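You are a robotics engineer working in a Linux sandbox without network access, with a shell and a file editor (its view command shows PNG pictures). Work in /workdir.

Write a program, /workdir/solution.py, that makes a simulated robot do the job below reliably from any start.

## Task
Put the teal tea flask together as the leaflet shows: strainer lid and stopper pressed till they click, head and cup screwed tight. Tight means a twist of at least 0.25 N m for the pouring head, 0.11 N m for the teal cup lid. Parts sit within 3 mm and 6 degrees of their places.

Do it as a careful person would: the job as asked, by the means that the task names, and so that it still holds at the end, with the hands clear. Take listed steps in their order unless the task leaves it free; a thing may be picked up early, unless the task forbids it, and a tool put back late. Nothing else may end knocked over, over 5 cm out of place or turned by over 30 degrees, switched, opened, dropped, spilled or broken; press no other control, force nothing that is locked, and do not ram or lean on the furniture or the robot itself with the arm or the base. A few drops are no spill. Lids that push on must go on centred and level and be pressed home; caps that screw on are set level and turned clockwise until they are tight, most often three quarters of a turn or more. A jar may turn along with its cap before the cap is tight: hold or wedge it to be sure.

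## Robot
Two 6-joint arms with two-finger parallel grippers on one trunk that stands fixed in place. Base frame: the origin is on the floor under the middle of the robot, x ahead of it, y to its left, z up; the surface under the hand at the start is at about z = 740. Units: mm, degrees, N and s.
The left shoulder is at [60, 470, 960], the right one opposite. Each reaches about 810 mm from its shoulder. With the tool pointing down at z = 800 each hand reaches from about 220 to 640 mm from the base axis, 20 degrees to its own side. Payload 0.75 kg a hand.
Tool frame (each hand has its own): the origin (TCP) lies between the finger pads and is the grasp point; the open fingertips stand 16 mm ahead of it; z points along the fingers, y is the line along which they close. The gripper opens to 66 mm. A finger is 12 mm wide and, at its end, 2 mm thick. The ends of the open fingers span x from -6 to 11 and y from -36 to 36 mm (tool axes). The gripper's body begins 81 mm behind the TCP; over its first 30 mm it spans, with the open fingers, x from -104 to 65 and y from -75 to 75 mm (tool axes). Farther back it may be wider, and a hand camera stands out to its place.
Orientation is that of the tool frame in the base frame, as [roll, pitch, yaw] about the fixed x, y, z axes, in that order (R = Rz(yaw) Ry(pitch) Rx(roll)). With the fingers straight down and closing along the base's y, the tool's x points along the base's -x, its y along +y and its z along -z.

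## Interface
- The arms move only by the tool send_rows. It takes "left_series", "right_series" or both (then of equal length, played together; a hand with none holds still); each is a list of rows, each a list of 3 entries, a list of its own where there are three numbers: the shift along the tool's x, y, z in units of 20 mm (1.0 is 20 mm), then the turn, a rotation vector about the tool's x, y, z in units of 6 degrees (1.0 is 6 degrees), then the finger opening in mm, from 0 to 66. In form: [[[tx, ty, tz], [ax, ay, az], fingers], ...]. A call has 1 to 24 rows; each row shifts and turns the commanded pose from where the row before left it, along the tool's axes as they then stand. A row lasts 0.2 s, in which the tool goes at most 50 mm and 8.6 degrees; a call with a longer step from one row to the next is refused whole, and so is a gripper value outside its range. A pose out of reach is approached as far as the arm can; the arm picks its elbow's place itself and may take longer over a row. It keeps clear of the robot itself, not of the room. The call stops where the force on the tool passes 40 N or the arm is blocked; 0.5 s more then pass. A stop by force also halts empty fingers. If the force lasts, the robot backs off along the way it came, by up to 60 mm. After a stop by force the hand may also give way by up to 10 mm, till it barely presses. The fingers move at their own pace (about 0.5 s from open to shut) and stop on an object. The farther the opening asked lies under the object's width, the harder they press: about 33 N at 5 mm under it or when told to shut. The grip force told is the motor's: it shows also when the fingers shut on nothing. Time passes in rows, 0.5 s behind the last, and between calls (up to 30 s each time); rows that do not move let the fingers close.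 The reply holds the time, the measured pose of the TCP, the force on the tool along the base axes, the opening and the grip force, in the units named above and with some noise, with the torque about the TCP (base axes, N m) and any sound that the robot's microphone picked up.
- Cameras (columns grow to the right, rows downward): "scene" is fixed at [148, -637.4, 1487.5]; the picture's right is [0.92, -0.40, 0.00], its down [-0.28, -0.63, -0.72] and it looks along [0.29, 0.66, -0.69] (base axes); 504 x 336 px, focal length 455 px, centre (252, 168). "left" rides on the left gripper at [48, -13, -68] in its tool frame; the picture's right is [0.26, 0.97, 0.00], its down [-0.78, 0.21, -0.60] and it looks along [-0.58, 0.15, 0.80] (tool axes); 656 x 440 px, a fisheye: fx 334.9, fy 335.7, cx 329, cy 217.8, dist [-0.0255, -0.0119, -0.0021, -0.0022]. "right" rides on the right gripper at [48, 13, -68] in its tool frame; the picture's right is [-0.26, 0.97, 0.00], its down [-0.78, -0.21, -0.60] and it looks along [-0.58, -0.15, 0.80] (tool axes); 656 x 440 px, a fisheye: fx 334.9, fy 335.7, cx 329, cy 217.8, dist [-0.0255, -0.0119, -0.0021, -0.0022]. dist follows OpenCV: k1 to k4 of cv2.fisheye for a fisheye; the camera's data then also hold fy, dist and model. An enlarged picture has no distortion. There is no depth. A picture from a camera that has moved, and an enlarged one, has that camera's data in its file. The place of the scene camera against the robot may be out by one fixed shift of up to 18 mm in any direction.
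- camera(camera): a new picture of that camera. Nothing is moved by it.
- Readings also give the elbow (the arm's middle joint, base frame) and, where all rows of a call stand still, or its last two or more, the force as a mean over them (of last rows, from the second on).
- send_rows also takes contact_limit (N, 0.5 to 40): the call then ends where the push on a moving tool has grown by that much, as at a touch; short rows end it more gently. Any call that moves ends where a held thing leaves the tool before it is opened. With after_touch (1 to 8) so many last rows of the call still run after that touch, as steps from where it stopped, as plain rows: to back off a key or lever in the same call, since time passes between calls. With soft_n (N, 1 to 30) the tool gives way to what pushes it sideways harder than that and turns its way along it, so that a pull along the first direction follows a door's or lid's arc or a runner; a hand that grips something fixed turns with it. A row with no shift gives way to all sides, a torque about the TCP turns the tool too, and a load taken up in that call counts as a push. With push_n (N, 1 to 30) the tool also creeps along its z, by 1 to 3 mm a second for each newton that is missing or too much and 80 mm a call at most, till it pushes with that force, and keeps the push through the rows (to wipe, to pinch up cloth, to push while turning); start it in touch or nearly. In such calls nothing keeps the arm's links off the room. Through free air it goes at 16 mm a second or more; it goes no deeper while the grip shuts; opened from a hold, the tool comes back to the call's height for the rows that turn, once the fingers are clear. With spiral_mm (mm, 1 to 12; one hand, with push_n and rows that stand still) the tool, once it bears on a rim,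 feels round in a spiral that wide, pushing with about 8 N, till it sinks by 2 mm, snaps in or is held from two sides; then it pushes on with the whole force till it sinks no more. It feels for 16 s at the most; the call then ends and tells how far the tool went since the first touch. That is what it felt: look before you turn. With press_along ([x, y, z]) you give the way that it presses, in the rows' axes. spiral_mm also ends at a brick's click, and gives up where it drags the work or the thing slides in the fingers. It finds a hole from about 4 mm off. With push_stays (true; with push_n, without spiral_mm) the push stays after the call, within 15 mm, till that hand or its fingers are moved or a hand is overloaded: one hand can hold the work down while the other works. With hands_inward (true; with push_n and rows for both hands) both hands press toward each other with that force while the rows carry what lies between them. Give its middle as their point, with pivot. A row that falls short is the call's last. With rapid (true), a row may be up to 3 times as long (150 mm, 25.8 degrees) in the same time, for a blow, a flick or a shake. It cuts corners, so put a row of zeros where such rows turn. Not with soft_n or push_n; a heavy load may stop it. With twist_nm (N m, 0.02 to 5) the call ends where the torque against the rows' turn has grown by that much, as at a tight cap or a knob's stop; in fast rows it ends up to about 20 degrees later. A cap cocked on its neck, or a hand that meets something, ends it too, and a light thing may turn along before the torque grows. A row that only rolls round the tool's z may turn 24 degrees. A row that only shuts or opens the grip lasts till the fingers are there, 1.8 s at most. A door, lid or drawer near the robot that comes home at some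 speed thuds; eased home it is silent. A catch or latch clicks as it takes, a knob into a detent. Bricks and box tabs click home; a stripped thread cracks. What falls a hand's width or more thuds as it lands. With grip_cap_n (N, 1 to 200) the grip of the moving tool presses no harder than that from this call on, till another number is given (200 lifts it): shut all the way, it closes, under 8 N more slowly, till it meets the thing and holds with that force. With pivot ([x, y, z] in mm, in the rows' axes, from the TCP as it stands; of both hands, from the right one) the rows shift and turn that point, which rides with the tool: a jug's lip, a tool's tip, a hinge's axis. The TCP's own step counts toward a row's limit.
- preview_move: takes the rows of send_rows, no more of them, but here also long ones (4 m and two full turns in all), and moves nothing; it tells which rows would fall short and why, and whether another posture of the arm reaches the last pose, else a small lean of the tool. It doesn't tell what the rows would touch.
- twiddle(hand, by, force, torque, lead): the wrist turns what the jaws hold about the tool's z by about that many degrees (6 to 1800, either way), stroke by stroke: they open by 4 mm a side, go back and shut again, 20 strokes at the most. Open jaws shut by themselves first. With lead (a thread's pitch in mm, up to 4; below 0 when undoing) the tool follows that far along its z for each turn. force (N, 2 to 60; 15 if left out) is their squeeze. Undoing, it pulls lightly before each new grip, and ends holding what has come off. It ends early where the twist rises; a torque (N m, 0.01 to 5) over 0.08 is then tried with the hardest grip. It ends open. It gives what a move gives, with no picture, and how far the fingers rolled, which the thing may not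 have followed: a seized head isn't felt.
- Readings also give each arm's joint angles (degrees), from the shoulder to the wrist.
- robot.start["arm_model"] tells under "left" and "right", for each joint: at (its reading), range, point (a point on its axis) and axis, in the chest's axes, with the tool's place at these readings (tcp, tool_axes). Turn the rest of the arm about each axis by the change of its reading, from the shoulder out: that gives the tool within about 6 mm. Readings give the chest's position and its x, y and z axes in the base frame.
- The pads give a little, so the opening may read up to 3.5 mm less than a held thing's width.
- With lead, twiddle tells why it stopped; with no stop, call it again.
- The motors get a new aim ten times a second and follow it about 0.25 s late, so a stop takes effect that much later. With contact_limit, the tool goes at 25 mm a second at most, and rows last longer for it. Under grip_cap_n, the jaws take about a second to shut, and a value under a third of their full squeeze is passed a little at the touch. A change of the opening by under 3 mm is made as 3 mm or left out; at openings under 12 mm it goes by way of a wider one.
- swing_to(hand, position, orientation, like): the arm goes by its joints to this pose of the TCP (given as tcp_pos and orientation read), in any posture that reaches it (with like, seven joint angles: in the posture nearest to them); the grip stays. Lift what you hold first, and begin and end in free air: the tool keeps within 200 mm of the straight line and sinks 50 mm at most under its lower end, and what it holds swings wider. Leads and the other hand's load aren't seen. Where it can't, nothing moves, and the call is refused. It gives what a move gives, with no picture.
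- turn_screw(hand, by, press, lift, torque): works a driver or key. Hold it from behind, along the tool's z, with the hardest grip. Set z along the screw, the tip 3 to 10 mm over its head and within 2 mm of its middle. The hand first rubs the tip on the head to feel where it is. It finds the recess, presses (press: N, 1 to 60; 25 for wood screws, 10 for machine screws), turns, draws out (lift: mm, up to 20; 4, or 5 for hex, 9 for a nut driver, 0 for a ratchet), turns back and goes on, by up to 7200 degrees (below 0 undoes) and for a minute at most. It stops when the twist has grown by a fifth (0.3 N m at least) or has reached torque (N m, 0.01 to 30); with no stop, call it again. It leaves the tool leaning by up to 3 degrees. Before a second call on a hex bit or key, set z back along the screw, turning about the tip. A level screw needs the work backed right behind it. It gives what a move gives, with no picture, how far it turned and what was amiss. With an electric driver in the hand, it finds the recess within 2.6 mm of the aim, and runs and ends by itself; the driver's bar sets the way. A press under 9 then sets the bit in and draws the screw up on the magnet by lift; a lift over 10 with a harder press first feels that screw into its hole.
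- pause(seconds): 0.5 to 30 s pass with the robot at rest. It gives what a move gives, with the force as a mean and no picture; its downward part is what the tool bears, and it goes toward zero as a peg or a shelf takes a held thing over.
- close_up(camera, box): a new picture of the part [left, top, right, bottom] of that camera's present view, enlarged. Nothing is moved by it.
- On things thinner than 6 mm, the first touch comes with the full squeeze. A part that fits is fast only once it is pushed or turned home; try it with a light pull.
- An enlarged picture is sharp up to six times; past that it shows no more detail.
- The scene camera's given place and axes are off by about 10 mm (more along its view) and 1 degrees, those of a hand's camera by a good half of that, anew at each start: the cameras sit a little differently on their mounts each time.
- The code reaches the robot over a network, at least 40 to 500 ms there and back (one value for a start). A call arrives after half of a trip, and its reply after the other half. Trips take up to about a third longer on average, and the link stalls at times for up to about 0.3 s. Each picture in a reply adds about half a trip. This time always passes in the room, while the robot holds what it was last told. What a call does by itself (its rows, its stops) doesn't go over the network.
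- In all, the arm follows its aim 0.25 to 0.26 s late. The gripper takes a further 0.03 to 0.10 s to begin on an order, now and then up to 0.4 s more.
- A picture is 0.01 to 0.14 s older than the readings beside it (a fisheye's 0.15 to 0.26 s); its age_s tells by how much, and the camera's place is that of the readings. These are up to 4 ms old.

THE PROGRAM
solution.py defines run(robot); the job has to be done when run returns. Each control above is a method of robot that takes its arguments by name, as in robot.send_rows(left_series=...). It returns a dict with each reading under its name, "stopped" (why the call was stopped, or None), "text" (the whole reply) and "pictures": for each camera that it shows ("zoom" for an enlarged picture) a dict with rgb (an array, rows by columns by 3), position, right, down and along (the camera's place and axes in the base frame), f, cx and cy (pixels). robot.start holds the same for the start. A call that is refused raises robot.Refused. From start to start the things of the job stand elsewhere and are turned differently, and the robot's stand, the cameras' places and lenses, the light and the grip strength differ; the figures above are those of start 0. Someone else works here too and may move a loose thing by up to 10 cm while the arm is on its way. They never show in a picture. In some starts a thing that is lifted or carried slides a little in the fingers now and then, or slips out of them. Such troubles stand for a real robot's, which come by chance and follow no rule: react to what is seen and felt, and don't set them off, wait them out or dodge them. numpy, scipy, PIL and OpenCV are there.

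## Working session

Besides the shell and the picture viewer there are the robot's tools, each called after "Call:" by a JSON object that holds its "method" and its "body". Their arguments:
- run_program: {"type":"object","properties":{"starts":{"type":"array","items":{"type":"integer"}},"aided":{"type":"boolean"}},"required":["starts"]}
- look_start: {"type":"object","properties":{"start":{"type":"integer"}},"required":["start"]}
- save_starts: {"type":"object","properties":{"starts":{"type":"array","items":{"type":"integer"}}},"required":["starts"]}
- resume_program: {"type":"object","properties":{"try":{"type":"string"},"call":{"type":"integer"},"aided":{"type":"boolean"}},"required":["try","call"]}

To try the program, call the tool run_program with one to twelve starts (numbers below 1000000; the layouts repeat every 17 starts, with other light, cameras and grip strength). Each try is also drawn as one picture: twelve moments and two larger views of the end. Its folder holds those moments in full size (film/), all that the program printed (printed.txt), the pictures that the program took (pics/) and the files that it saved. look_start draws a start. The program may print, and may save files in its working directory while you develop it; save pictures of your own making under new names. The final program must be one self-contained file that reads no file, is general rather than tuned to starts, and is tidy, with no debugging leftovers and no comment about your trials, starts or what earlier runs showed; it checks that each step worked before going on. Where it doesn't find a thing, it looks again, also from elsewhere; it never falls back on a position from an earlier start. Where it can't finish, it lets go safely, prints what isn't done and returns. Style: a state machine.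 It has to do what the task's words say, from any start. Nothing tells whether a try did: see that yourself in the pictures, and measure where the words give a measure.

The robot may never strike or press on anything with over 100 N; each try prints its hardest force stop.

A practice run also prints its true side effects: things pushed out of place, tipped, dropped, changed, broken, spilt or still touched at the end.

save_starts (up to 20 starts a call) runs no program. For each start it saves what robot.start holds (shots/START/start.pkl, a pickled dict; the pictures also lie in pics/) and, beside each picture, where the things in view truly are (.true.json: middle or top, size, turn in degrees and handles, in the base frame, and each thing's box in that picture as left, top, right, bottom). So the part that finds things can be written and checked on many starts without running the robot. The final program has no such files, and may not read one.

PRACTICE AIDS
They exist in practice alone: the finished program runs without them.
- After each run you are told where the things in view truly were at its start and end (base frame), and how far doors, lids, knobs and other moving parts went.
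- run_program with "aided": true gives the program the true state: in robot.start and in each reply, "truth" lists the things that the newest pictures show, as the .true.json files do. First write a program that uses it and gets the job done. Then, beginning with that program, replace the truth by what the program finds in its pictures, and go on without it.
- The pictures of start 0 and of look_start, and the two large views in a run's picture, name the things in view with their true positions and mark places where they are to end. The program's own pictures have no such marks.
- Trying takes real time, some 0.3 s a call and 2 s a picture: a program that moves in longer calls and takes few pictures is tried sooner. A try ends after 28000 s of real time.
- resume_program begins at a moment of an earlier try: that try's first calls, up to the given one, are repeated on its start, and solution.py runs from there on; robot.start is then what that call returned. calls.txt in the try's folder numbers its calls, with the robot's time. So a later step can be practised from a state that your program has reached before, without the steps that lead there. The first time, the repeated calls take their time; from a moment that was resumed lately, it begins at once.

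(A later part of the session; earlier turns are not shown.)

```bash
cd /workdir && cat src/b_vision.py src/d_bench.py
```

```text
# -------------------------------------------------------------------- shapes

class Shape:
    """A turned part: its outline as (radius, height) corners, and the corners that show as lines."""

    def __init__(self, outline, lines=()):
        self.outline = np.array(outline, float)
        self.lines = lines
        self.step = np.roll(self.outline, -1, 0) - self.outline
        self.normal = unit(np.c_[self.step[:, 1], -self.step[:, 0]])
        before = np.roll(self.step, 1, 0)
        self.convex = before[:, 0] * self.step[:, 1] - before[:, 1] * self.step[:, 0] > 1e-9
        self.radius, self.height = self.outline.max(0)

    def hides(self, eye, points):
        """Which of the points lie behind the shape as seen from the eye, all in the shape's frame."""
        length = np.linalg.norm(eye - points, axis=1, keepdims=True)
        ox, oy, oz = points.T[:, :, None]
        dx, dy, dz = ((eye - points) / length).T[:, :, None]
        faces = (self.outline[:, 0] > 0) | (self.step[:, 0] != 0)
        (r0, z0), (dr, dh) = self.outline[faces].T, self.step[faces].T
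        flat = np.abs(dh) < 1e-6
        with np.errstate(all="ignore"):
            t = (z0[flat] - oz) / dz
            hits = [(t, (np.hypot(ox + t * dx, oy + t * dy) - r0[flat]) / dr[flat])]
            slope = dr[~flat] / dh[~flat]
            radius = r0[~flat] + slope * (oz - z0[~flat])
            a = dx * dx + dy * dy - (slope * dz) ** 2
            b = ox * dx + oy * dy - radius * slope * dz
            root = np.sqrt(b * b - a * (ox * ox + oy * oy - radius * radius))
            for t in ((root - b) / a, (-root - b) / a):
                hits.append((t, (oz + t * dz - z0[~flat]) / dh[~flat]))
            return np.any([((t > 0.35) & (t < length) & (u > 0) & (u < 1)).any(1) for t, u in hits], 0)

    def edges(self, eye, gap, bevels):
        """Points and tangents of the lines at which the eye would see an edge, hidden or not."""
        away, facing = max(np.hypot(*eye[:2]), 1e-6), np.arctan2(eye[1], eye[0])
        points, tangents = [], []
        for i, (r, z) in enumerate(self.outline):
            before, after, step = self.normal[i - 1], self.normal[i], self.step[i]
            if r > 0 and (self.convex[i] or i in self.lines):
                a = np.linspace(0, 2 * np.pi, int(2 * np.pi * r / gap) + 4, endpoint=False)
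                sight = np.c_[away * np.cos(a - facing) - r, np.full(len(a), eye[2] - z)]
                first, second = sight @ before > 0, sight @ after > 0
                a = a[first | second if bevels or i in self.lines else first != second]
                points.append(np.c_[r * np.cos(a), r * np.sin(a), np.full(len(a), z)])
                tangents.append(np.c_[-np.sin(a), np.cos(a), 0 * a])
            if after[0] > 0.3 and np.hypot(*step) > 2.5:
                cosine = (r - after[1] * (eye[2] - z) / after[0]) / away
                count = int(np.hypot(*step) / gap) + 1
                line = self.outline[i] + ((np.arange(count) + 0.5) / count)[:, None] * step
                for a in facing + np.arccos(cosine) * np.array([1, -1]) if abs(cosine) < 1 else ():
                    outward = np.array([np.cos(a), np.sin(a)])
                    points.append(np.c_[line[:, :1] * outward, line[:, 1]])
                    tangents.append(np.tile(unit(np.r_[step[0] * outward, step[1]]), (count, 1)))
        return np.vstack(points), np.vstack(tangents)


class Stack:
    """Shapes on one axis, each at its height, that count as one shape."""

    def __init__(self, members):
        self.members = members
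        self.radius = max(shape.radius for shape, _ in members)
        self.height = max(shape.height + height for shape, height in members)

    def hides(self, eye, points):
        return np.any([shape.hides(eye - height * UP, points - height * UP) for shape, height in self.members], 0)

    def edges(self, eye, gap, bevels):
        found = [(*shape.edges(eye - height * UP, gap, bevels), height) for shape, height in self.members]
        return np.vstack([points + height * UP for points, _, height in found]), np.vstack([f[1] for f in found])


def tube(outer, inner, height, bevel, lines=()):
    return Shape([(inner + bevel, 0), (outer - bevel, 0), (outer, bevel), (outer, height - bevel),
                  (outer - bevel, height), (inner + bevel, height), (inner, height - bevel),
                  (inner, bevel)], lines)


SHAPES = {
    "flask body": Shape([(0, 0), (27.5, 0), (28.95, 1.45), (28.95, 8.75), (27.5, 10.2), (26, 10.2), (26, 98.9),
                         (24.8, 100.1), (21.2, 100.1), (21.2, 123.15), (20.3, 124.1), (18.85, 124.1),
                         (17.9, 123.15), (17.9, 10), (0, 10)], (5, 8, 12)),
    "grip sleeve": tube(29.55, 26.4, 50.1, 0.9, (3, 6)),
    "orange seal": tube(26.3, 21.9, 4.5, 0.7),
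    "carry ring": tube(27.6, 21.95, 6, 0.7),
    "leaf basket": Shape([(0, 0), (16, 0), (16.75, 0.75), (16.75, 49.75), (19.8, 49.75), (20.55, 50.5),
                          (20.55, 59.1), (19.8, 59.85), (15.3, 59.85), (14.55, 59.1), (14.55, 3), (0, 3)], (9,)),
    "strainer lid": Shape([(0, 0), (13.4, 0), (13.9, 0.5), (13.9, 5.9), (19.8, 5.9), (20.55, 6.6), (20.55, 8.2),
                           (19.8, 8.95), (6.5, 8.95), (6.5, 19.95), (5.5, 20.95), (0, 20.95)], (8,)),
    "pouring head": Shape([(0, 0), (28.3, 0), (29, 0.7), (29, 15.45), (28.3, 16.15), (24.95, 16.15),
                           (24.95, 47.25), (23.9, 48.25), (12, 48.25), (10.95, 47.2), (10.95, 10), (0, 10)], (9,)),
    "red stopper": Shape([(0, 0), (9.3, 0), (10.1, 0.8), (10.1, 6.4), (14, 6.4), (15, 7.4), (15, 17.45),
                          (14, 18.45), (0, 18.45)]),
    "cup lid": Shape([(0, 0), (28.55, 0), (29.05, 0.5), (29.05, 4.8), (29.05, 49), (27.05, 51), (0, 51)], (3,)),
}


class Solid:
    """A shape at a place: the middle of its underside, and its axis."""

    def __init__(self, shape, foot, axis=UP):
        self.shape, self.foot, self.axis = shape, np.array(foot, float), unit(np.array(axis, float))
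        across = unit(np.cross(self.axis, [1, 0, 0] if abs(self.axis[0]) < 0.8 else [0, 1, 0]))
        self.frame = np.c_[across, np.cross(self.axis, across), self.axis]
        self.middle = self.at(shape.height / 2)
        self.score = 0.0

    def at(self, height):
        return self.foot + self.axis * height

    def carried(self, p, R):
        """The same solid after the frame in which it is given has gone to p, R."""
        return Solid(self.shape, p + R @ self.foot, R @ self.axis)

    def within(self, p, R):
        return self.carried(-R.T @ p, R.T)

    def moved(self, shift, lean=(0, 0)):
        axis = turn(self.frame[:, :2] @ lean) @ self.axis
        return Solid(self.shape, self.middle + shift - axis * self.shape.height / 2, axis)

    def hides(self, eye, points):
        return self.shape.hides((eye - self.foot) @ self.frame, (points - self.foot) @ self.frame)

    def contour(self, eye, gap=1.5, bevels=False):
        """Points and tangents of the edges that the eye sees."""
        eye = (eye - self.foot) @ self.frame
        points, tangents = self.shape.edges(eye, gap, bevels)
        shown = ~self.shape.hides(eye, points)
        return points[shown] @ self.frame.T + self.foot, tangents[shown] @ self.frame.T


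class Block:
    """A convex body that may stand in the way of a look."""

    def __init__(self, corners):
        self.planes = ConvexHull(corners).equations

    def hides(self, eye, points):
        start = points @ self.planes[:, :3].T + self.planes[:, 3]
        change = self.planes[:, :3] @ eye + self.planes[:, 3] - start
        with np.errstate(all="ignore"):
            t = -start / change
        enter = np.where(change < 0, t, 0).max(1).clip(0)
        return enter < np.where(change > 0, t, 1).min(1).clip(None, 1)


# -------------------------------------------------------------------- vision

MAP_BORDER = 200


class View:
    """A picture with its camera's place and axes, and the bodies that may hide things in it."""

    def __init__(self, picture, eye, axes, screens=()):
        self.picture, self.eye, self.axes, self.screens = picture, eye, axes, list(screens)
        self.f, self.maps = picture["f"], {}
        self.image = cv2.GaussianBlur(16 * np.sqrt(picture["rgb"].astype(np.float32) + 6), (0, 0), 0.8)

    def project(self, points):
        x, y, z = ((np.atleast_2d(points) - self.eye) @ self.axes.T).T
        lens = self.picture
        if "dist" in lens:
            r = np.hypot(x, y) + 1e-9
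            angle = np.arctan2(r, z)
            scale = angle * np.polyval([*lens["dist"][::-1], 1], angle ** 2) / r
        else:
            scale = 1 / np.maximum(z, 1)
        return np.c_[lens["cx"] + self.f * scale * x, lens["cy"] + lens.get("fy", self.f) * scale * y] - 0.5

    def inside(self, pixels, margin=4):
        size = np.array(self.image.shape[1::-1])
        return ((pixels > margin) & (pixels < size - 1 - margin)).all(-1)

    def shows(self, points):
        shown = self.inside(self.project(points))
        for screen in self.screens:
            shown &= ~screen.hides(self.eye, points)
        return shown

    def sample(self, pixels, image=None):
        pixels = pixels.astype(np.float32)
        return cv2.remap(self.image if image is None else image, pixels[..., 0], pixels[..., 1],
                         cv2.INTER_LINEAR, borderMode=cv2.BORDER_REPLICATE)

    def trace(self, points, tangents):
        """Pixels of edge points, and the directions along and across the edge there."""
        pixels = self.project(points)
        along = unit(self.project(points + 0.05 * tangents) - pixels)
        return pixels, along, np.c_[along[:, 1], -along[:, 0]]

    def edges(self, points, tangents, motions, reach):
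        """Picture edges across each point: their offsets, their weights, and how motions shift the point."""
        pixels, along, across = self.trace(points, tangents)
        offsets = np.arange(-reach - 2, reach + 2.1, 0.5)
        grid = pixels[:, None] + offsets[None, :, None] * across[:, None]
        profile = sum(self.sample(grid + k * along[:, None]) for k in (-3, -1.5, 0, 1.5, 3)) / 5
        slope = 2 * np.linalg.norm(gaussian_filter1d(profile, 1.2, axis=1, order=1), axis=2)
        left, mid, right = slope[:, 3:-5], slope[:, 4:-4], slope[:, 5:-3]
        peak = (mid > left) & (mid >= right) & (mid > 1.5)
        places = offsets[4:-4] + peak * 0.25 * (left - right) / np.minimum(left - 2 * mid + right, -1e-6)
        rates = [((self.project(points + 1e-3 * m) - pixels) * across).sum(1) * 1e3 for m in motions]
        return places, peak * mid / (mid + 6), np.array(rates).T

    def edge_maps(self, shrink):
        """For twelve directions, how clearly an edge lies across that direction at each pixel."""
        if shrink not in self.maps:
            small = cv2.resize(self.image, None, fx=1 / shrink, fy=1 / shrink, interpolation=cv2.INTER_AREA)
            gx, gy = cv2.Sobel(small, cv2.CV_32F, 1, 0) / 8, cv2.Sobel(small, cv2.CV_32F, 0, 1) / 8
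            size = np.sqrt((gx * gx + gy * gy).sum(2)) + 1e-3
            shares = [np.linalg.norm(gx * np.cos(a) + gy * np.sin(a), axis=2) / size
                      for a in np.arange(12, dtype=np.float32) * np.pi / 12]
            self.maps[shrink] = [np.pad(cv2.GaussianBlur(s ** 6 * size / (size + 4), (0, 0), 0.8), MAP_BORDER)
                                 for s in shares]
        return self.maps[shrink]

    def colours(self, points):
        """Redness, blueness and brightness at these points, as logarithms."""
        red, green, blue = 2 * np.log(self.sample(self.project(points)[None])[0].T)
        return np.c_[red - green, blue - green, green]


def snap(places, weights, rates, width, prior, offset):
    """The small motion that lays model edges on picture edges, and the share of points that then fit."""
    motion = np.zeros(rates.shape[1])
    for _ in range(5):
        near = weights * np.exp(-0.5 * ((places - (rates @ motion)[:, None]) / width) ** 2)
        total = near.sum(1)
        trust = total / (total + 0.15) * near.max(1)
        pulled = rates.T * trust / (10 * width ** 2)
        motion = np.linalg.solve(pulled @ rates + np.diag(prior),
                                 pulled @ ((near * places).sum(1) / (total + 1e-9)) - prior * offset)
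    near = weights * np.exp(-0.5 * (places - (rates @ motion)[:, None]) ** 2)
    return motion, (near.max(1) > 0.2).mean()


def visible_contour(view, solid, gap=1.5, bevels=False):
    points, tangents = solid.contour(view.eye, gap, bevels)
    shown = view.shows(points)
    return points[shown], tangents[shown]


def search(view, solid, span, depth=0.075):
    """Slides the solid across the picture by up to span, and nearer or farther, to where it matches best."""
    points, tangents = visible_contour(view, solid, 2.5)
    if len(points) < 12:
        return solid.moved(np.zeros(3))
    pixels, _, across = view.trace(points, tangents)
    bins = np.round(np.arctan2(across[:, 1], across[:, 0]) / np.pi * 12).astype(int) % 12
    centre = view.project(solid.middle)[0]
    rates = (view.project(solid.middle + 0.1 * np.eye(3)) - centre).T * 10
    sharpness = np.linalg.norm(rates, 2)
    shrink = int(np.clip(0.7 * sharpness, 1, 4))
    maps, reach = view.edge_maps(shrink), min(int(span * sharpness / shrink) + 1, MAP_BORDER - 60)
    best = (-1, 1, np.zeros(2))
    for scale in np.arange(1 - depth, 1.001 + depth, 0.025):
        cells = np.round((centre + (pixels - centre) * scale + 0.5) / shrink - 0.5).astype(int) + MAP_BORDER
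        total = sum(maps[k][y - reach:y + reach + 1, x - reach:x + reach + 1] for (x, y), k in zip(cells, bins))
        if total.max() > best[0]:
            best = (total.max(), scale, np.array(np.unravel_index(total.argmax(), total.shape))[::-1] - reach)
    match, scale, shift = best
    ray = solid.middle - view.eye
    found = solid.moved((ray + np.linalg.pinv(rates, 1e-3) @ shift * shrink) / scale - ray)
    found.score = match / len(points)
    return found


def fit(view, solid, slack=6.0):
    """Lays the solid's edges on the picture's; slack is how far its axis may be off, in degrees."""
    first_axis, score, enlarged = solid.axis, 0.0, "dist" not in view.picture
    prior = np.r_[0.01, 0.01, 0.01, np.full(2, np.radians(slack) ** -2)]
    for reach, width in ((14, 6), (10, 4), (8, 2.5), (5, 1.5), (4, 1), (3, 0.7))[0 if enlarged else 2:]:
        points, tangents = visible_contour(view, solid, bevels=enlarged)
        if len(points) < 20:
            score = 0.0
            break
        motions = [*np.eye(3), *(np.cross(solid.frame[:, k], points - solid.middle) for k in (0, 1))]
        offset = np.r_[0, 0, 0, np.cross(first_axis, solid.axis) @ solid.frame[:, :2]]
        motion, score = snap(*view.edges(points, tangents, motions, reach), width, prior, offset)
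        solid = solid.moved(motion[:3], motion[3:])
    solid.score = score
    return solid



def locate(view, solid, span, slack):
    """The best fit of a solid that lies within span of where it is expected."""
    rough = search(view, solid, span)
    ray = rough.middle - view.eye
    return max((fit(view, rough.moved(ray * share), slack) for share in (-0.025, 0, 0.025)), key=lambda s: s.score)


# ------------------------------------------------------- what stands where

REST_TOP = TABLE + 12
ERROR_SIZES = np.array([1.2, 0.8, 0.8, 3.0, 1.5, 4.0, 0.8, 0.8, 1.5, 0.6, 0.6])


class Mark:
    """A part that stands upright and untouched on a level of known height."""

    def __init__(self, shape, foot, level):
        self.solid = Solid(shape, [foot[0], foot[1], level])


class Sighting:
    """A solid as an arm's camera saw it; it is kept in the tool frame, so it follows the calibration."""

    def __init__(self, view, solid):
        self.arm, self.q, self.score = view.arm, view.q, solid.score
        self.seen, self.enlarged = solid.within(*self.arm.pose(self.q)), "dist" not in view.picture

    def foot_on(self, level):
        """Where the solid stands if it stands on this level."""
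        p, R = self.arm.pose(self.q)
        eye = p + R @ (CAMERA_PLACE[self.arm.side] + self.arm.mount[:3])
        ray, half = p + R @ self.seen.middle - eye, self.seen.shape.height / 2
        return eye + ray * (level + half - eye[2]) / ray[2] - half * UP

    def terms(self, mark):
        """The miss against a mark in units of doubt, and how the arm's errors and the mark's place change it."""
        arm, q, sagging = self.arm, self.q, [1, 2, 4]
        p, R = arm.pose(q)
        solid = self.seen.carried(p, R)
        _, _, points, axes = chain(arm.side, q + arm.offsets(q))
        points = np.vstack([points, points[sagging], p, p])
        axes = np.radians(np.vstack([axes, axes[sagging] * gravity_levers(arm.side, q)[sagging, None], R.T[:2]]))
        ray = solid.middle - p - R @ CAMERA_PLACE[arm.side]
        along, far = np.outer(unit(ray), unit(ray)), np.linalg.norm(ray)
        depth_doubt, lean_doubt = (0.004, 1) if self.enlarged else (0.15, 6)
        weight = (np.eye(3) - along) / (0.4 + 0.0015 * far) + along / (0.4 + depth_doubt * far)
        upright = np.eye(3)[:2] / np.radians((0.3 + 20 / solid.shape.height) * lean_doubt)
        miss = np.r_[weight @ (solid.middle - mark.solid.middle), upright @ solid.axis]
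        rates = np.vstack([weight @ np.cross(axes, solid.middle - points).T, upright @ np.cross(axes, solid.axis).T])
        return miss, rates, np.vstack([-weight[:, :2], np.zeros((2, 2))])


def calibrate(arms, pairs, tolerances=(3, 3)):
    """Finds the errors of both arms' readings, and the marks' places, from pairs of sighting and mark."""
    marks = list(dict.fromkeys(mark for _, mark in pairs))
    prior = np.r_[np.tile(ERROR_SIZES ** -2.0, 2), np.full(2 * len(marks), 1e-6)]
    for tolerance in tolerances:
        normal = np.diag(prior)
        pull = prior * np.concatenate([*(arm.errors for arm in arms), np.zeros(2 * len(marks))])
        for sighting, mark in pairs:
            miss, by_errors, by_place = sighting.terms(mark)
            rates = np.zeros((5, len(prior)))
            first, spot = 11 * arms.index(sighting.arm), 22 + 2 * marks.index(mark)
            rates[:, first:first + 11], rates[:, spot:spot + 2] = by_errors, by_place
            trust = 1 / (1 + miss @ miss / tolerance ** 2)
            normal += trust * rates.T @ rates
            pull += trust * rates.T @ miss
        step = -np.linalg.solve(normal, pull)
        for arm, change in zip(arms, step[:22].reshape(2, 11)):
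            arm.errors += change
        for mark, shift in zip(marks, step[22:].reshape(-1, 2)):
            mark.solid = mark.solid.moved(np.r_[shift, 0])


# For each part a circle on its surface (radius, height), and its colour there against the table's.
PAINT = {"flask body": ((26, 90), (-0.7, 0.17, -0.57)), "grip sleeve": ((28, 50.1), (-0.05, 0.06, 0.1)),
         "orange seal": ((24, 4.5), (0.44, -0.39, -0.37)), "carry ring": ((24.7, 6), (-0.1, 0.22, -0.78)),
         "leaf basket": ((17.5, 60), (-0.15, 0.24, -0.1)), "strainer lid": ((14, 9), (-0.13, 0.23, -0.1)),
         "pouring head": ((17.5, 48.3), (-0.15, 0.26, -0.94)), "red stopper": ((8, 18.5), (1.03, 0.19, -1.1)),
         "cup lid": ((16, 51), (-1.0, 0.24, -0.25))}
LOOP = np.array([[x, y * side, 4] for x, y in ((29, 14), (33, 14), (38, 14), (43, 13.7), (49, 10.7), (53, 5))
                 for side in (-1, 1)])
FIELD = np.array([[x, y, TABLE] for x in range(225, 740, 45) for y in range(-495, 500, 45)])


def colour_miss(colours, name):
    """How far colours, taken against the table's, lie from this part's; up to 3 is usual."""
    usual = PAINT[name][1]
    return np.linalg.norm((colours - usual) / [0.04 + 0.2 * abs(usual[0]), 0.04 + 0.15 * abs(usual[1]), 0.25], axis=-1)


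def detect(view, name, shape, level):
    """Upright solids in a whole picture that have this part's shape and colour, the best first."""
    radius, height = PAINT[name][0]
    near = FIELD[view.inside(view.project(FIELD), -20) & (np.linalg.norm(FIELD - view.eye, axis=1) < 540)]
    table_colour = np.median(view.colours(near[view.shows(near) & (near[:, 0] < 620)]), 0)
    patch = np.array([[x, y, level - TABLE + height] for x in range(-39, 40, 3) for y in range(-39, 40, 3)])
    rough = [search(view, Solid(shape, [*spot[:2], level]), 30, 0.025) for spot in near
             if (colour_miss(view.colours(spot + patch) - table_colour, name) < 2.5).sum() > 10]

    def likeness(solid):
        points = solid.at(height) + radius * CIRCLE
        points = points[view.shows(points) & ~solid.hides(view.eye, points)]
        if len(points) < 3 or abs(solid.foot[2] - level) > 55:
            return 0
        miss = colour_miss(np.median(view.colours(points), 0) - table_colour, name)
        return solid.score * view.shows(solid.contour(view.eye, 3)[0]).mean() * np.exp(-(miss / 4) ** 4)

    found = [fit(view, search(view, solid, 12, 0.05), 1.5) for solid in sorted(rough, key=likeness)[-4:]]
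    for solid in found:
        solid.score = likeness(solid)
    return sorted((solid for solid in found if solid.score > 0.6), key=lambda solid: -solid.score)


def loop_direction(view, ring):
    """The way in which the carry ring's loop points."""
    own = np.median(view.colours(ring.at(6) + 24.7 * CIRCLE), 0)

    def unlikeness(yaw):
        points = ring.foot + LOOP @ spin(2, yaw).T
        miss = np.linalg.norm((view.colours(points) - own) / [0.1, 0.1, 0.4], axis=1)
        return np.where(view.shows(points), miss.clip(0, 3), 1.8).sum()

    return spin(2, min(range(0, 360, 4), key=unlikeness))[:, 0]


def agree(detections, levels, reach):
    """For each part, the place on which most views agree within reach, and their sightings of it."""
    groups = []
    for name, views in detections.items():
        feet = {sighting: sighting.foot_on(levels[name]) for sightings in views for sighting in sightings}
        for foot in feet.values():
            near = [[s for s in sightings if np.linalg.norm(feet[s] - foot) < reach] for sightings in views]
            group = [sightings[0] for sightings in near if sightings]
            groups.append((sum((s.score - 0.55) ** 2 for s in group), name, np.median([feet[s] for s in group], 0), group))
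    chosen = {}
    for support, name, foot, group in sorted(groups, key=lambda g: -g[0]):
        if name not in chosen and support > 0.05 and all(np.linalg.norm(foot - f) > 35 for f, _ in chosen.values()):
            chosen[name] = foot, group
    return chosen
```

```bash
cd /workdir && cat src/e_plan.py dev/devlog.py dev/build.py dev/show.py; cat shots/3/pics/*scene.true.json | head -c 3000
```

```text
# ------------------------------------------------------------------ planning

# tips: height of the fingertips on the part; width: what they grip there, with so many newtons; wall: how far
# beside its axis they grip. Then three heights of its underside over the table: where it meets the flask,
# where it is let go and where it belongs.
Part = namedtuple("Part", "tips width grip wall entry letgo seat")
FLASK, SEAL, CARRY_RING = "flask body", "orange seal", "carry ring"
PARTS = {FLASK: Part(108, 42.4, 30, 0, 0, 0, 0),
         "grip sleeve": Part(36, 59, 12, 0, 100, 9, 10),
         SEAL: Part(1.2, 4.4, 12, 24.1, 126, 119.5, 100),
         CARRY_RING: Part(0.5, 55, 12, 0, 124, 103, 104),
         "leaf basket": Part(51.5, 41, 14, 0, 124, 72.5, 74),
         "strainer lid": Part(11, 13, 25, 0, 134, 127.5, 127.8),
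         "pouring head": Part(31, 49.8, 25, 0, 134, 113.5, 110.3),
         "red stopper": Part(9, 30, 25, 0, 158.5, 151.5, 152),
         "cup lid": Part(34, 58, 15, 0, 158.5, 129, 127)}
ORDER = list(PARTS)
# Parts that click: the opening of the fingers that press them, and the height of the face that they press on.
CLICKS = {"strainer lid": (21, 9), "red stopper": (12, 18.5)}
# Caps: the twist in N m that makes them tight, and the grips with which they are run down and tightened.
CAPS = {"pouring head": (0.25, 12, 30), "cup lid": (0.11, 8, 20)}
LEAD = 3.0

PITCHES = (0, 9, 18, 27, 36)
STANDOFF = 65.0
STAND_EDGE = 197.0      # a low hand has to stay this far ahead of the robot's middle
HOLD_HEIGHT, HOLD_POINT = 74.0, TIPS - [0, 0, 5]
HAND = np.array([[x, y, z] for x in np.linspace(-104, 65, 6) for y in np.linspace(-75, 75, 5) for z in (-81, -125)]
                + [[x, y, -58] for x in (30, 66) for y in (-36, 0, 36)]
                + [point for which in (-1, 1) for piece in (FINGER, FINGER_ROOT, (FINGER + FINGER[1]) / 2)
                   for point in finger_points(piece, which, OPEN)])
Grip = namedtuple("Grip", "score arm R pitch")
NO_GRIP = Grip(-100, None, None, 0)


def stack(step):
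    """The flask as it is before this step of the job."""
    return Stack([(SHAPES[name], PARTS[name].seat) for name in ORDER[:max(step, 1)]])


def flask_posts(step, station):
    """The flask before this step as upright posts; the wide one covers the carry ring's loop."""
    posts = [[*station[:2], 30, TABLE + stack(step).height]] if step else []
    return posts + [[*station[:2], 57, TABLE + 110]] * (step > ORDER.index(CARRY_RING))


def clearance(points, posts):
    """The least gap between points and upright posts given as rows of x, y, radius and top."""
    posts = np.reshape(posts, (-1, 4))
    beside = np.linalg.norm(points[:, None, :2] - posts[:, :2], axis=2) - posts[:, 2]
    return np.maximum(beside, points[:, 2:] - posts[:, 3]).min(initial=1e3)


def room_about(points, solid):
    """The gap to the robot's stand, and to where the leaflet may lean at the far side of the table."""
    foot_line = max(590, solid.foot[0] + solid.shape.radius + 15)
    return min((foot_line + 10 + 0.364 * (points[:, 2] - TABLE) - points[:, 0]).min(),
               np.maximum(points[:, 0] - STAND_EDGE, points[:, 2] - TABLE - 110).min() + 5)


def outward(arm, place, pitch):
    """The tool's axes for working at a place with the wrist unrolled."""
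    return leaning(heading(place - SHOULDER[arm.side]), pitch)


def serves(arm, station, pitch, height):
    """Whether the fingertips reach this height over the station, and some way round it."""
    R = outward(arm, station, pitch)
    return arm.solve(station + height * UP + 8 * unit(-R[:, 0] * [1, 1, 0]) - R @ TIPS, R) is not None


def grip_point(arm, part, pitch):
    """Where the part's axis passes the level of the fingertips' lower corners, in the tool frame."""
    sine, cosine = np.sin(np.radians(pitch)), np.cos(np.radians(pitch))
    return TIPS + [5 * sine * sine, part.wall * SIGN[arm.side], 5 * sine * cosine]


def choose_grip(arms, step, solid, posts, station, loop):
    """How this step's part is best taken, so that the same grip also brings it onto the flask."""
    name, best = ORDER[step], NO_GRIP
    part = PARTS[name]
    for arm in arms:
        for pitch in PITCHES:
            toll = pitch * (0.6 if name == SEAL else 0.25)
            over_flask = part.tips + (stack(step).height + 30 if step else 70)
            if best.score > 30 - toll or not serves(arm, station, pitch, over_flask):
                continue
            for yaw in range(0, 360, 10):
                R = leaning(yaw, pitch)
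                p = solid.at(part.tips) - R @ grip_point(arm, part, pitch)
                if arm.solve(p, R) is None or (name == CARRY_RING and abs(R[:, 1] @ loop) > 0.45):
                    continue
                path = [p, p - STANDOFF / 2 * R[:, 2], p - STANDOFF * R[:, 2], p + 70 * UP]
                joints = [arm.solve(spot, R) for spot in path]
                if any(q is None for q in joints):
                    continue
                points = np.vstack([HAND @ R.T + spot for spot in path])
                room = min(clearance(points, posts), room_about(points, solid))
                _, _, _, roll, _, spin_angle = np.abs(joints).max(0)
                score = (min(room, 22) + min(room, 8) - toll - 0.04 * spin_angle - 0.1 * roll
                         - 0.6 * max(36 - np.min(joints, 0)[2], 0))
                if room > 0 and roll < 75 and score > best.score:
                    best = Grip(score, arm, R, pitch)
    return best


def choose_hold(arms, foot, posts):
    """How one hand best holds the flask from the side while the other one turns a cap."""
    best = NO_GRIP
    for holder, turner in (arms, arms[::-1]):
        for swerve in range(-20, 41, 5) if serves(turner, foot, 0, 205) else ():
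            R = leaning(heading(foot - SHOULDER[holder.side]) - swerve * SIGN[holder.side], 85)
            path = [foot + HOLD_HEIGHT * UP - R @ HOLD_POINT - back * R[:, 2] for back in (0, 40, 80)]
            if all(holder.solve(spot, R) is not None for spot in path):
                points = np.vstack([HAND @ R.T + spot for spot in path])
                room = min(clearance(points, posts), points[:, 0].min() - STAND_EDGE)
                score = 14 + min(room, 16) - 0.25 * abs(swerve)
                if room > 2 and score > best.score:
                    best = Grip(score, holder, R, 85)
    return best


def free_places(posts, gap):
    """Places in front of the robot that have at least this gap round them, the roomiest first."""
    places = [np.array([x, y, TABLE]) for x in range(280, 470, 20) for y in range(-160, 161, 20)]
    rooms = [clearance(place[None], posts) for place in places]
    order = np.argsort([0.1 * abs(place[1]) + 0.05 * place[0] - min(room, 120) for place, room in zip(places, rooms)])
    return [places[i] for i in order if rooms[i] > gap]


# ---- development helpers
import time as _time
np.set_printoptions(linewidth=220, suppress=True, precision=2)
_LOG = open("log.txt", "w"); _N = [0]; _T0 = _time.time()
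def log(*a):
    print("%4.0f" % (_time.time() - _T0), *[round(float(x), 2) if isinstance(x, (float, np.floating)) else x for x in a], file=_LOG, flush=True)
def sounds(arm):
    return [l for l in arm.reply["text"].splitlines() if "sound" in l.lower() or "click" in l.lower() or "hear" in l.lower()]
def shot(view, solids, label=""):
    im = np.ascontiguousarray(view.picture["rgb"]).copy()
    for s in solids:
        pts = visible_contour(view, s, 2.5)[0]
        for u in view.project(pts) if len(pts) else ():
            cv2.circle(im, (int(round(u[0])), int(round(u[1]))), 1, (255, 255, 0), -1)
    _N[0] += 1
    cv2.putText(im, "%d %s" % (_N[0], label), (4, 24), 0, .8, (0, 255, 0), 2, cv2.LINE_AA)
    cv2.imwrite("s%03d.jpg" % _N[0], im[:, :, ::-1]); log("      [pic %d]" % _N[0], label)
RESUME = None
class _Calls:
    """counts the robot's calls"""
    def __init__(self, robot): self._r = robot; self.n = 0; self.start = robot.start; self.Refused = robot.Refused
    def __getattr__(self, k):
        f = getattr(self._r, k)
        def g(*a, **kw):
            self.n += 1
            return f(*a, **kw)
        return g
def save(job, state):
    import pickle, copy
    names = {id(v): k for k, v in SHAPES.items()}
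    d = dict(arms=[{k: v for k, v in vars(a).items() if k not in ("robot", "reply")} for a in job.arms], marks={k: m.solid.foot for k, m in job.marks.items()},
             top=job.top and (job.top.foot, job.top.axis), state=state.__name__, held=job.held and (job.held.foot, job.held.axis), arm=job.arm and job.arm.side,
             plain={k: v for k, v in vars(job).items() if k not in ("robot", "arms", "marks", "pairs", "held", "arm", "top") and "Solid" not in repr(v) and "Arm" not in repr(v)})
    marks = list(dict.fromkeys(m for _, m in job.pairs))
    d["pairs"] = [(s.arm.side, s.q, s.score, s.enlarged, s.seen.foot, s.seen.axis, s.seen.shape.height, marks.index(m), m.solid.foot) for s, m in job.pairs]
    d["live"] = {k: marks.index(m) for k, m in job.marks.items() if m in marks}
    pickle.dump(d, open("st%04d.pkl" % job.robot.n, "wb")); log("-- call", job.robot.n, state.__name__)
def restore(robot, path):
    import pickle, types
    d = pickle.load(open(path, "rb")); n = int(path[-8:-4])
    fake = types.SimpleNamespace(start={**robot.start, "pictures": {a["side"]: a["lens"] for a in d["arms"]}})
    for a in d["arms"]:
        fake.start.setdefault(a["side"] + "_joint angles", np.zeros(7))
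        for k, v in (("_tcp_pos", np.zeros(3)), ("_gripper_width", 0), ("_contact_force", np.zeros(3)), ("_torque", np.zeros(3))): fake.start.setdefault(a["side"] + k, v)
    job = Job(fake); job.robot = robot; robot.n = n; vars(job).update(d["plain"]); by = {}
    for a, v in zip(job.arms, d["arms"]): vars(a).update(v); a.robot = robot; by[a.side] = a
    job.arm = by.get(d["arm"]); job.held = d["held"] and Solid(SHAPES[job.name], *d["held"]); marks = {}; job.top = d["top"] and Solid(SHAPES[job.name], *d["top"])
    for side, q, score, enl, foot, axis, h, i, mf in d["pairs"]:
        sh = tube(20, 10, h, .5); s = Sighting.__new__(Sighting); s.arm, s.q, s.score, s.enlarged, s.seen = by[side], q, score, enl, Solid(sh, foot, axis)
        job.pairs.append((s, marks.setdefault(i, Mark(sh, mf, mf[2]))))
    for k, f in d["marks"].items():
        job.marks[k] = marks[d["live"][k]] if k in d["live"] else Mark(SHAPES[k], f, f[2])
        job.marks[k].solid = Solid(stack(job.step) if k == FLASK and k not in d["live"] else job.marks[k].solid.shape if k == FLASK else SHAPES[k], f)
    return job, getattr(job, d["state"])
KEEP = []
def keep(job, view, solid):
    import pickle
    names = {id(v): k for k, v in SHAPES.items()}
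    if solid is None: solid = Solid(SHAPES[FLASK], [0, 0, 0])
    what = names.get(id(solid.shape)) or [(names[id(s)], h) for s, h in solid.shape.members]
    pic = dict(view.picture); pic["rgb"] = cv2.imencode(".jpg", pic["rgb"], [1, 97, cv2.IMWRITE_JPEG_SAMPLING_FACTOR, cv2.IMWRITE_JPEG_SAMPLING_FACTOR_444])[1]
    KEEP.append(dict(n=_N[0], what=what, pic=pic, side=view.arm.side, q=view.q, errors=view.arm.errors.copy(), mount=view.arm.mount.copy(), width=view.arm.width,
                     foot=solid.foot, axis=solid.axis, score=solid.score, step=job.step))
    pickle.dump(KEEP, open("views.pkl", "wb"))
import sys,glob
# usage: build.py [extra files...]  (dev build) | build.py final
args=sys.argv[1:]
final=args==['final']
fs=sorted(glob.glob('/workdir/src/[a-y]_*.py'))
if not final and args and args[0].startswith('upto='): fs=[f for f in fs if f.split('/')[-1][0]<=args[0][5]]; args=args[1:]
s=''.join(open(f).read() for f in fs+([] if final else args))
if final: s=''.join(l for l in s.splitlines(True) if not l.rstrip().endswith('#D'))
open('/workdir/solution.py','w').write(s.rstrip()+'\n')
compile(s,'solution.py','exec')
import sys,glob,cv2
sys.path.insert(0,'/workdir/dev')
from mont import mont
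d=sorted(glob.glob('/workdir/runs/*'+sys.argv[1]))[-1]
ids=[]
for a in sys.argv[2].split(','):
    lo,_,hi=a.partition('-'); ids+=range(int(lo),int(hi or lo)+1)
fs=[f for f in (f'{d}/s{i:03d}.jpg' for i in ids) if glob.glob(f)]
n=int(sys.argv[3]) if len(sys.argv)>3 else 6
ims=[]
for f in fs:
    m=cv2.imread(f)[:,:,::-1]; S=max(m.shape[:2]); ims.append(cv2.copyMakeBorder(m,0,S-m.shape[0],0,S-m.shape[1],cv2.BORDER_CONSTANT))
mont(ims,n,min(656,int(sys.argv[4]) if len(sys.argv)>4 else 1800//n))
{"time_s": 0.0, "things": [{"name": "teal flask body", "centre": [503.0, -98.0, 802.0], "size": [58.0, 58.0, 124.0], "yaw": 137.0, "tilt": 0, "foot_top_z": [740.0, 864.0], "box": [311, 202, 350, 281]}, {"name": "grip sleeve", "centre": [306.0, 143.0, 765.0], "size": [59.0, 59.0, 50.0], "yaw": 79.0, "tilt": 0, "foot_top_z": [740.0, 790.0], "box": [178, 180, 208, 216]}, {"name": "orange seal", "centre": [505.0, 257.0, 754.0], "size": [52.0, 52.0, 4.0], "yaw": -72.0, "tilt": 0, "foot_top_z": [752.0, 756.0], "box": [260, 163, 276, 175]}, {"name": "carry ring", "centre": [474.0, 352.0, 755.0], "size": [84.0, 55.0, 6.0], "yaw": 108.0, "tilt": 0, "foot_top_z": [752.0, 758.0], "box": [237, 146, 263, 161]}, {"name": "leaf basket", "centre": [378.0, -97.0, 770.0], "size": [41.0, 41.0, 60.0], "yaw": 15.0, "tilt": 0, "foot_top_z": [740.0, 800.0], "box": [245, 243, 271, 286]}, {"name": "strainer lid", "centre": [424.0, 143.0, 750.0], "size": [41.0, 41.0, 21.0], "yaw": 48.0, "tilt": 0, "foot_top_z": [740.0, 761.0], "box": [240, 192, 259, 206]}, {"name": "pouring head", "centre": [470.0, 34.0, 764.0], "size": [58.0, 58.0, 48.0], "yaw": 165.0, "tilt": 0, "foot_top_z": [740.0, 788.0], "box": [271, 201, 301, 237]}, {"name": "red stopper", "centre": [382.0, -12.0, 749.0], "size": [30.0, 30.0, 18.0], "yaw":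 107.0, "tilt": 0, "foot_top_z": [740.0, 758.0], "box": [239, 236, 256, 251]}, {"name": "teal cup lid", "centre": [405.0, -174.0, 765.0], "size": [58.0, 58.0, 51.0], "yaw": -23.0, "tilt": 0, "foot_top_z": [740.0, 791.0], "box": [268, 273, 309, 326]}, {"name": "ring rest", "centre": [488.0, 310.0, 746.0], "size": [170.0, 38.0, 12.0], "yaw": -72.0, "tilt": 0, "foot_top_z": [740.0, 752.0], "box": [235, 148, 276, 181]}, {"name": "leaflet", "centre": [737.0, 8.0, 873.0], "size": [420.0, 193.0, 265.0], "yaw": -86.0, "tilt": 0, "foot_top_z": [740.0, 1005.0], "box": [326, 64, 504, 301]}]}
```

```bash
cd /workdir && python3 dev/build.py dev/devlog.py && python3 -c "import solution" && rm -f log.txt && echo built
```

```text
built
```

Call:
{"method": "run_program", "body": {"starts": [3,0]}}

```text
start 3: the program ran to its end; ended at 732 s after 422 calls; force stops 0; side effects: none; picture: runs/024_start3/film.png
truly, at the start (base frame, mm): teal flask body middle [503.0, -98.0, 802.0], turned 137.0 degrees; grip sleeve middle [306.0, 143.0, 765.0], turned 79.0 degrees; orange seal middle [505.0, 257.0, 754.0], turned -72.0 degrees; carry ring middle [474.0, 352.0, 755.0], turned 108.0 degrees; leaf basket middle [378.0, -97.0, 770.0], turned 15.0 degrees; strainer lid middle [424.0, 143.0, 750.0], turned 48.0 degrees; pouring head middle [470.0, 34.0, 764.0], turned 165.0 degrees; red stopper middle [382.0, -12.0, 749.0], turned 107.0 degrees; teal cup lid middle [405.0, -174.0, 765.0], turned -23.0 degrees; ring rest middle [488.0, 310.0, 746.0], turned -72.0 degrees; leaflet middle [737.0, 8.0, 873.0], turned -86.0 degrees
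truly, at the end (base frame, mm): teal flask body middle [278.0, 15.0, 802.0], turned 172.0 degrees; grip sleeve middle [279.0, 15.0, 775.0], turned 37.0 degrees; orange seal middle [275.0, 13.0, 859.0], turned -70.0 degrees; carry ring middle [205.0, 9.0, 743.0], turned -164.0 degrees; leaf basket middle [378.0, -97.0, 770.0], turned 15.0 degrees; strainer lid middle [424.0, 143.0, 750.0], turned 48.0 degrees; pouring head middle [470.0, 34.0, 764.0], turned 165.0 degrees; red stopper middle [382.0, -12.0, 749.0], turned 107.0 degrees; teal cup lid middle [405.0, -174.0, 765.0], turned -23.0 degrees; ring rest middle [487.0, 310.0, 746.0], turned -72.0 degrees
Trouble: the orange seal isn't to be seen on the flask
Trouble: the carry ring isn't to be seen on the flask
Trouble: no hand has room to take the carry ring
Trouble: no hand has room to take the carry ring
Trouble: no hand has room to take the carry ring
Trouble: no hand has room to take the carry ring
Not done: carry ring, leaf basket, strainer lid, pouring head, red stopper, cup lid

start 0: the program ran to its end; ended at 1667 s after 863 calls; force stops 0; side effects: none; picture: runs/024_start0/film.png
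truly, at the start (base frame, mm): teal flask body middle [337.0, 57.0, 802.0], turned -6.0 degrees; grip sleeve middle [463.0, 205.0, 765.0], turned 173.0 degrees; orange seal middle [350.0, 140.0, 754.0], turned -88.0 degrees; carry ring middle [347.0, 240.0, 755.0], turned 92.0 degrees; leaf basket middle [549.0, -13.0, 770.0], turned 101.0 degrees; strainer lid middle [515.0, 114.0, 750.0], turned -171.0 degrees; pouring head middle [443.0, -157.0, 764.0], turned 158.0 degrees; red stopper middle [493.0, -246.0, 749.0], turned -60.0 degrees; teal cup lid middle [417.0, -57.0, 765.0], turned 156.0 degrees; ring rest middle [348.0, 195.0, 746.0], turned -88.0 degrees
truly, at the end (base frame, mm): teal flask body middle [283.0, 22.0, 802.0], turned -6.0 degrees; grip sleeve middle [283.0, 22.0, 775.0], turned 152.0 degrees; carry ring middle [281.0, 36.0, 847.0], turned 97.0 degrees; pouring head middle [283.0, 22.0, 874.0], turned -179.0 degrees; teal cup lid middle [283.0, 22.0, 892.0], turned -13.0 degrees; ring rest middle [348.0, 195.0, 746.0], turned -88.0 degrees
Trouble: the grip sleeve doesn't go on
Trouble: the right arm refused a move: it found no way there; nothing moved
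Trouble: the right arm refused a move: it found no way there; nothing moved
Trouble: not found: flask body
Trouble: not found: flask body
Trouble: not found: flask body
Trouble: not found: flask body
Not done: cup lid
```

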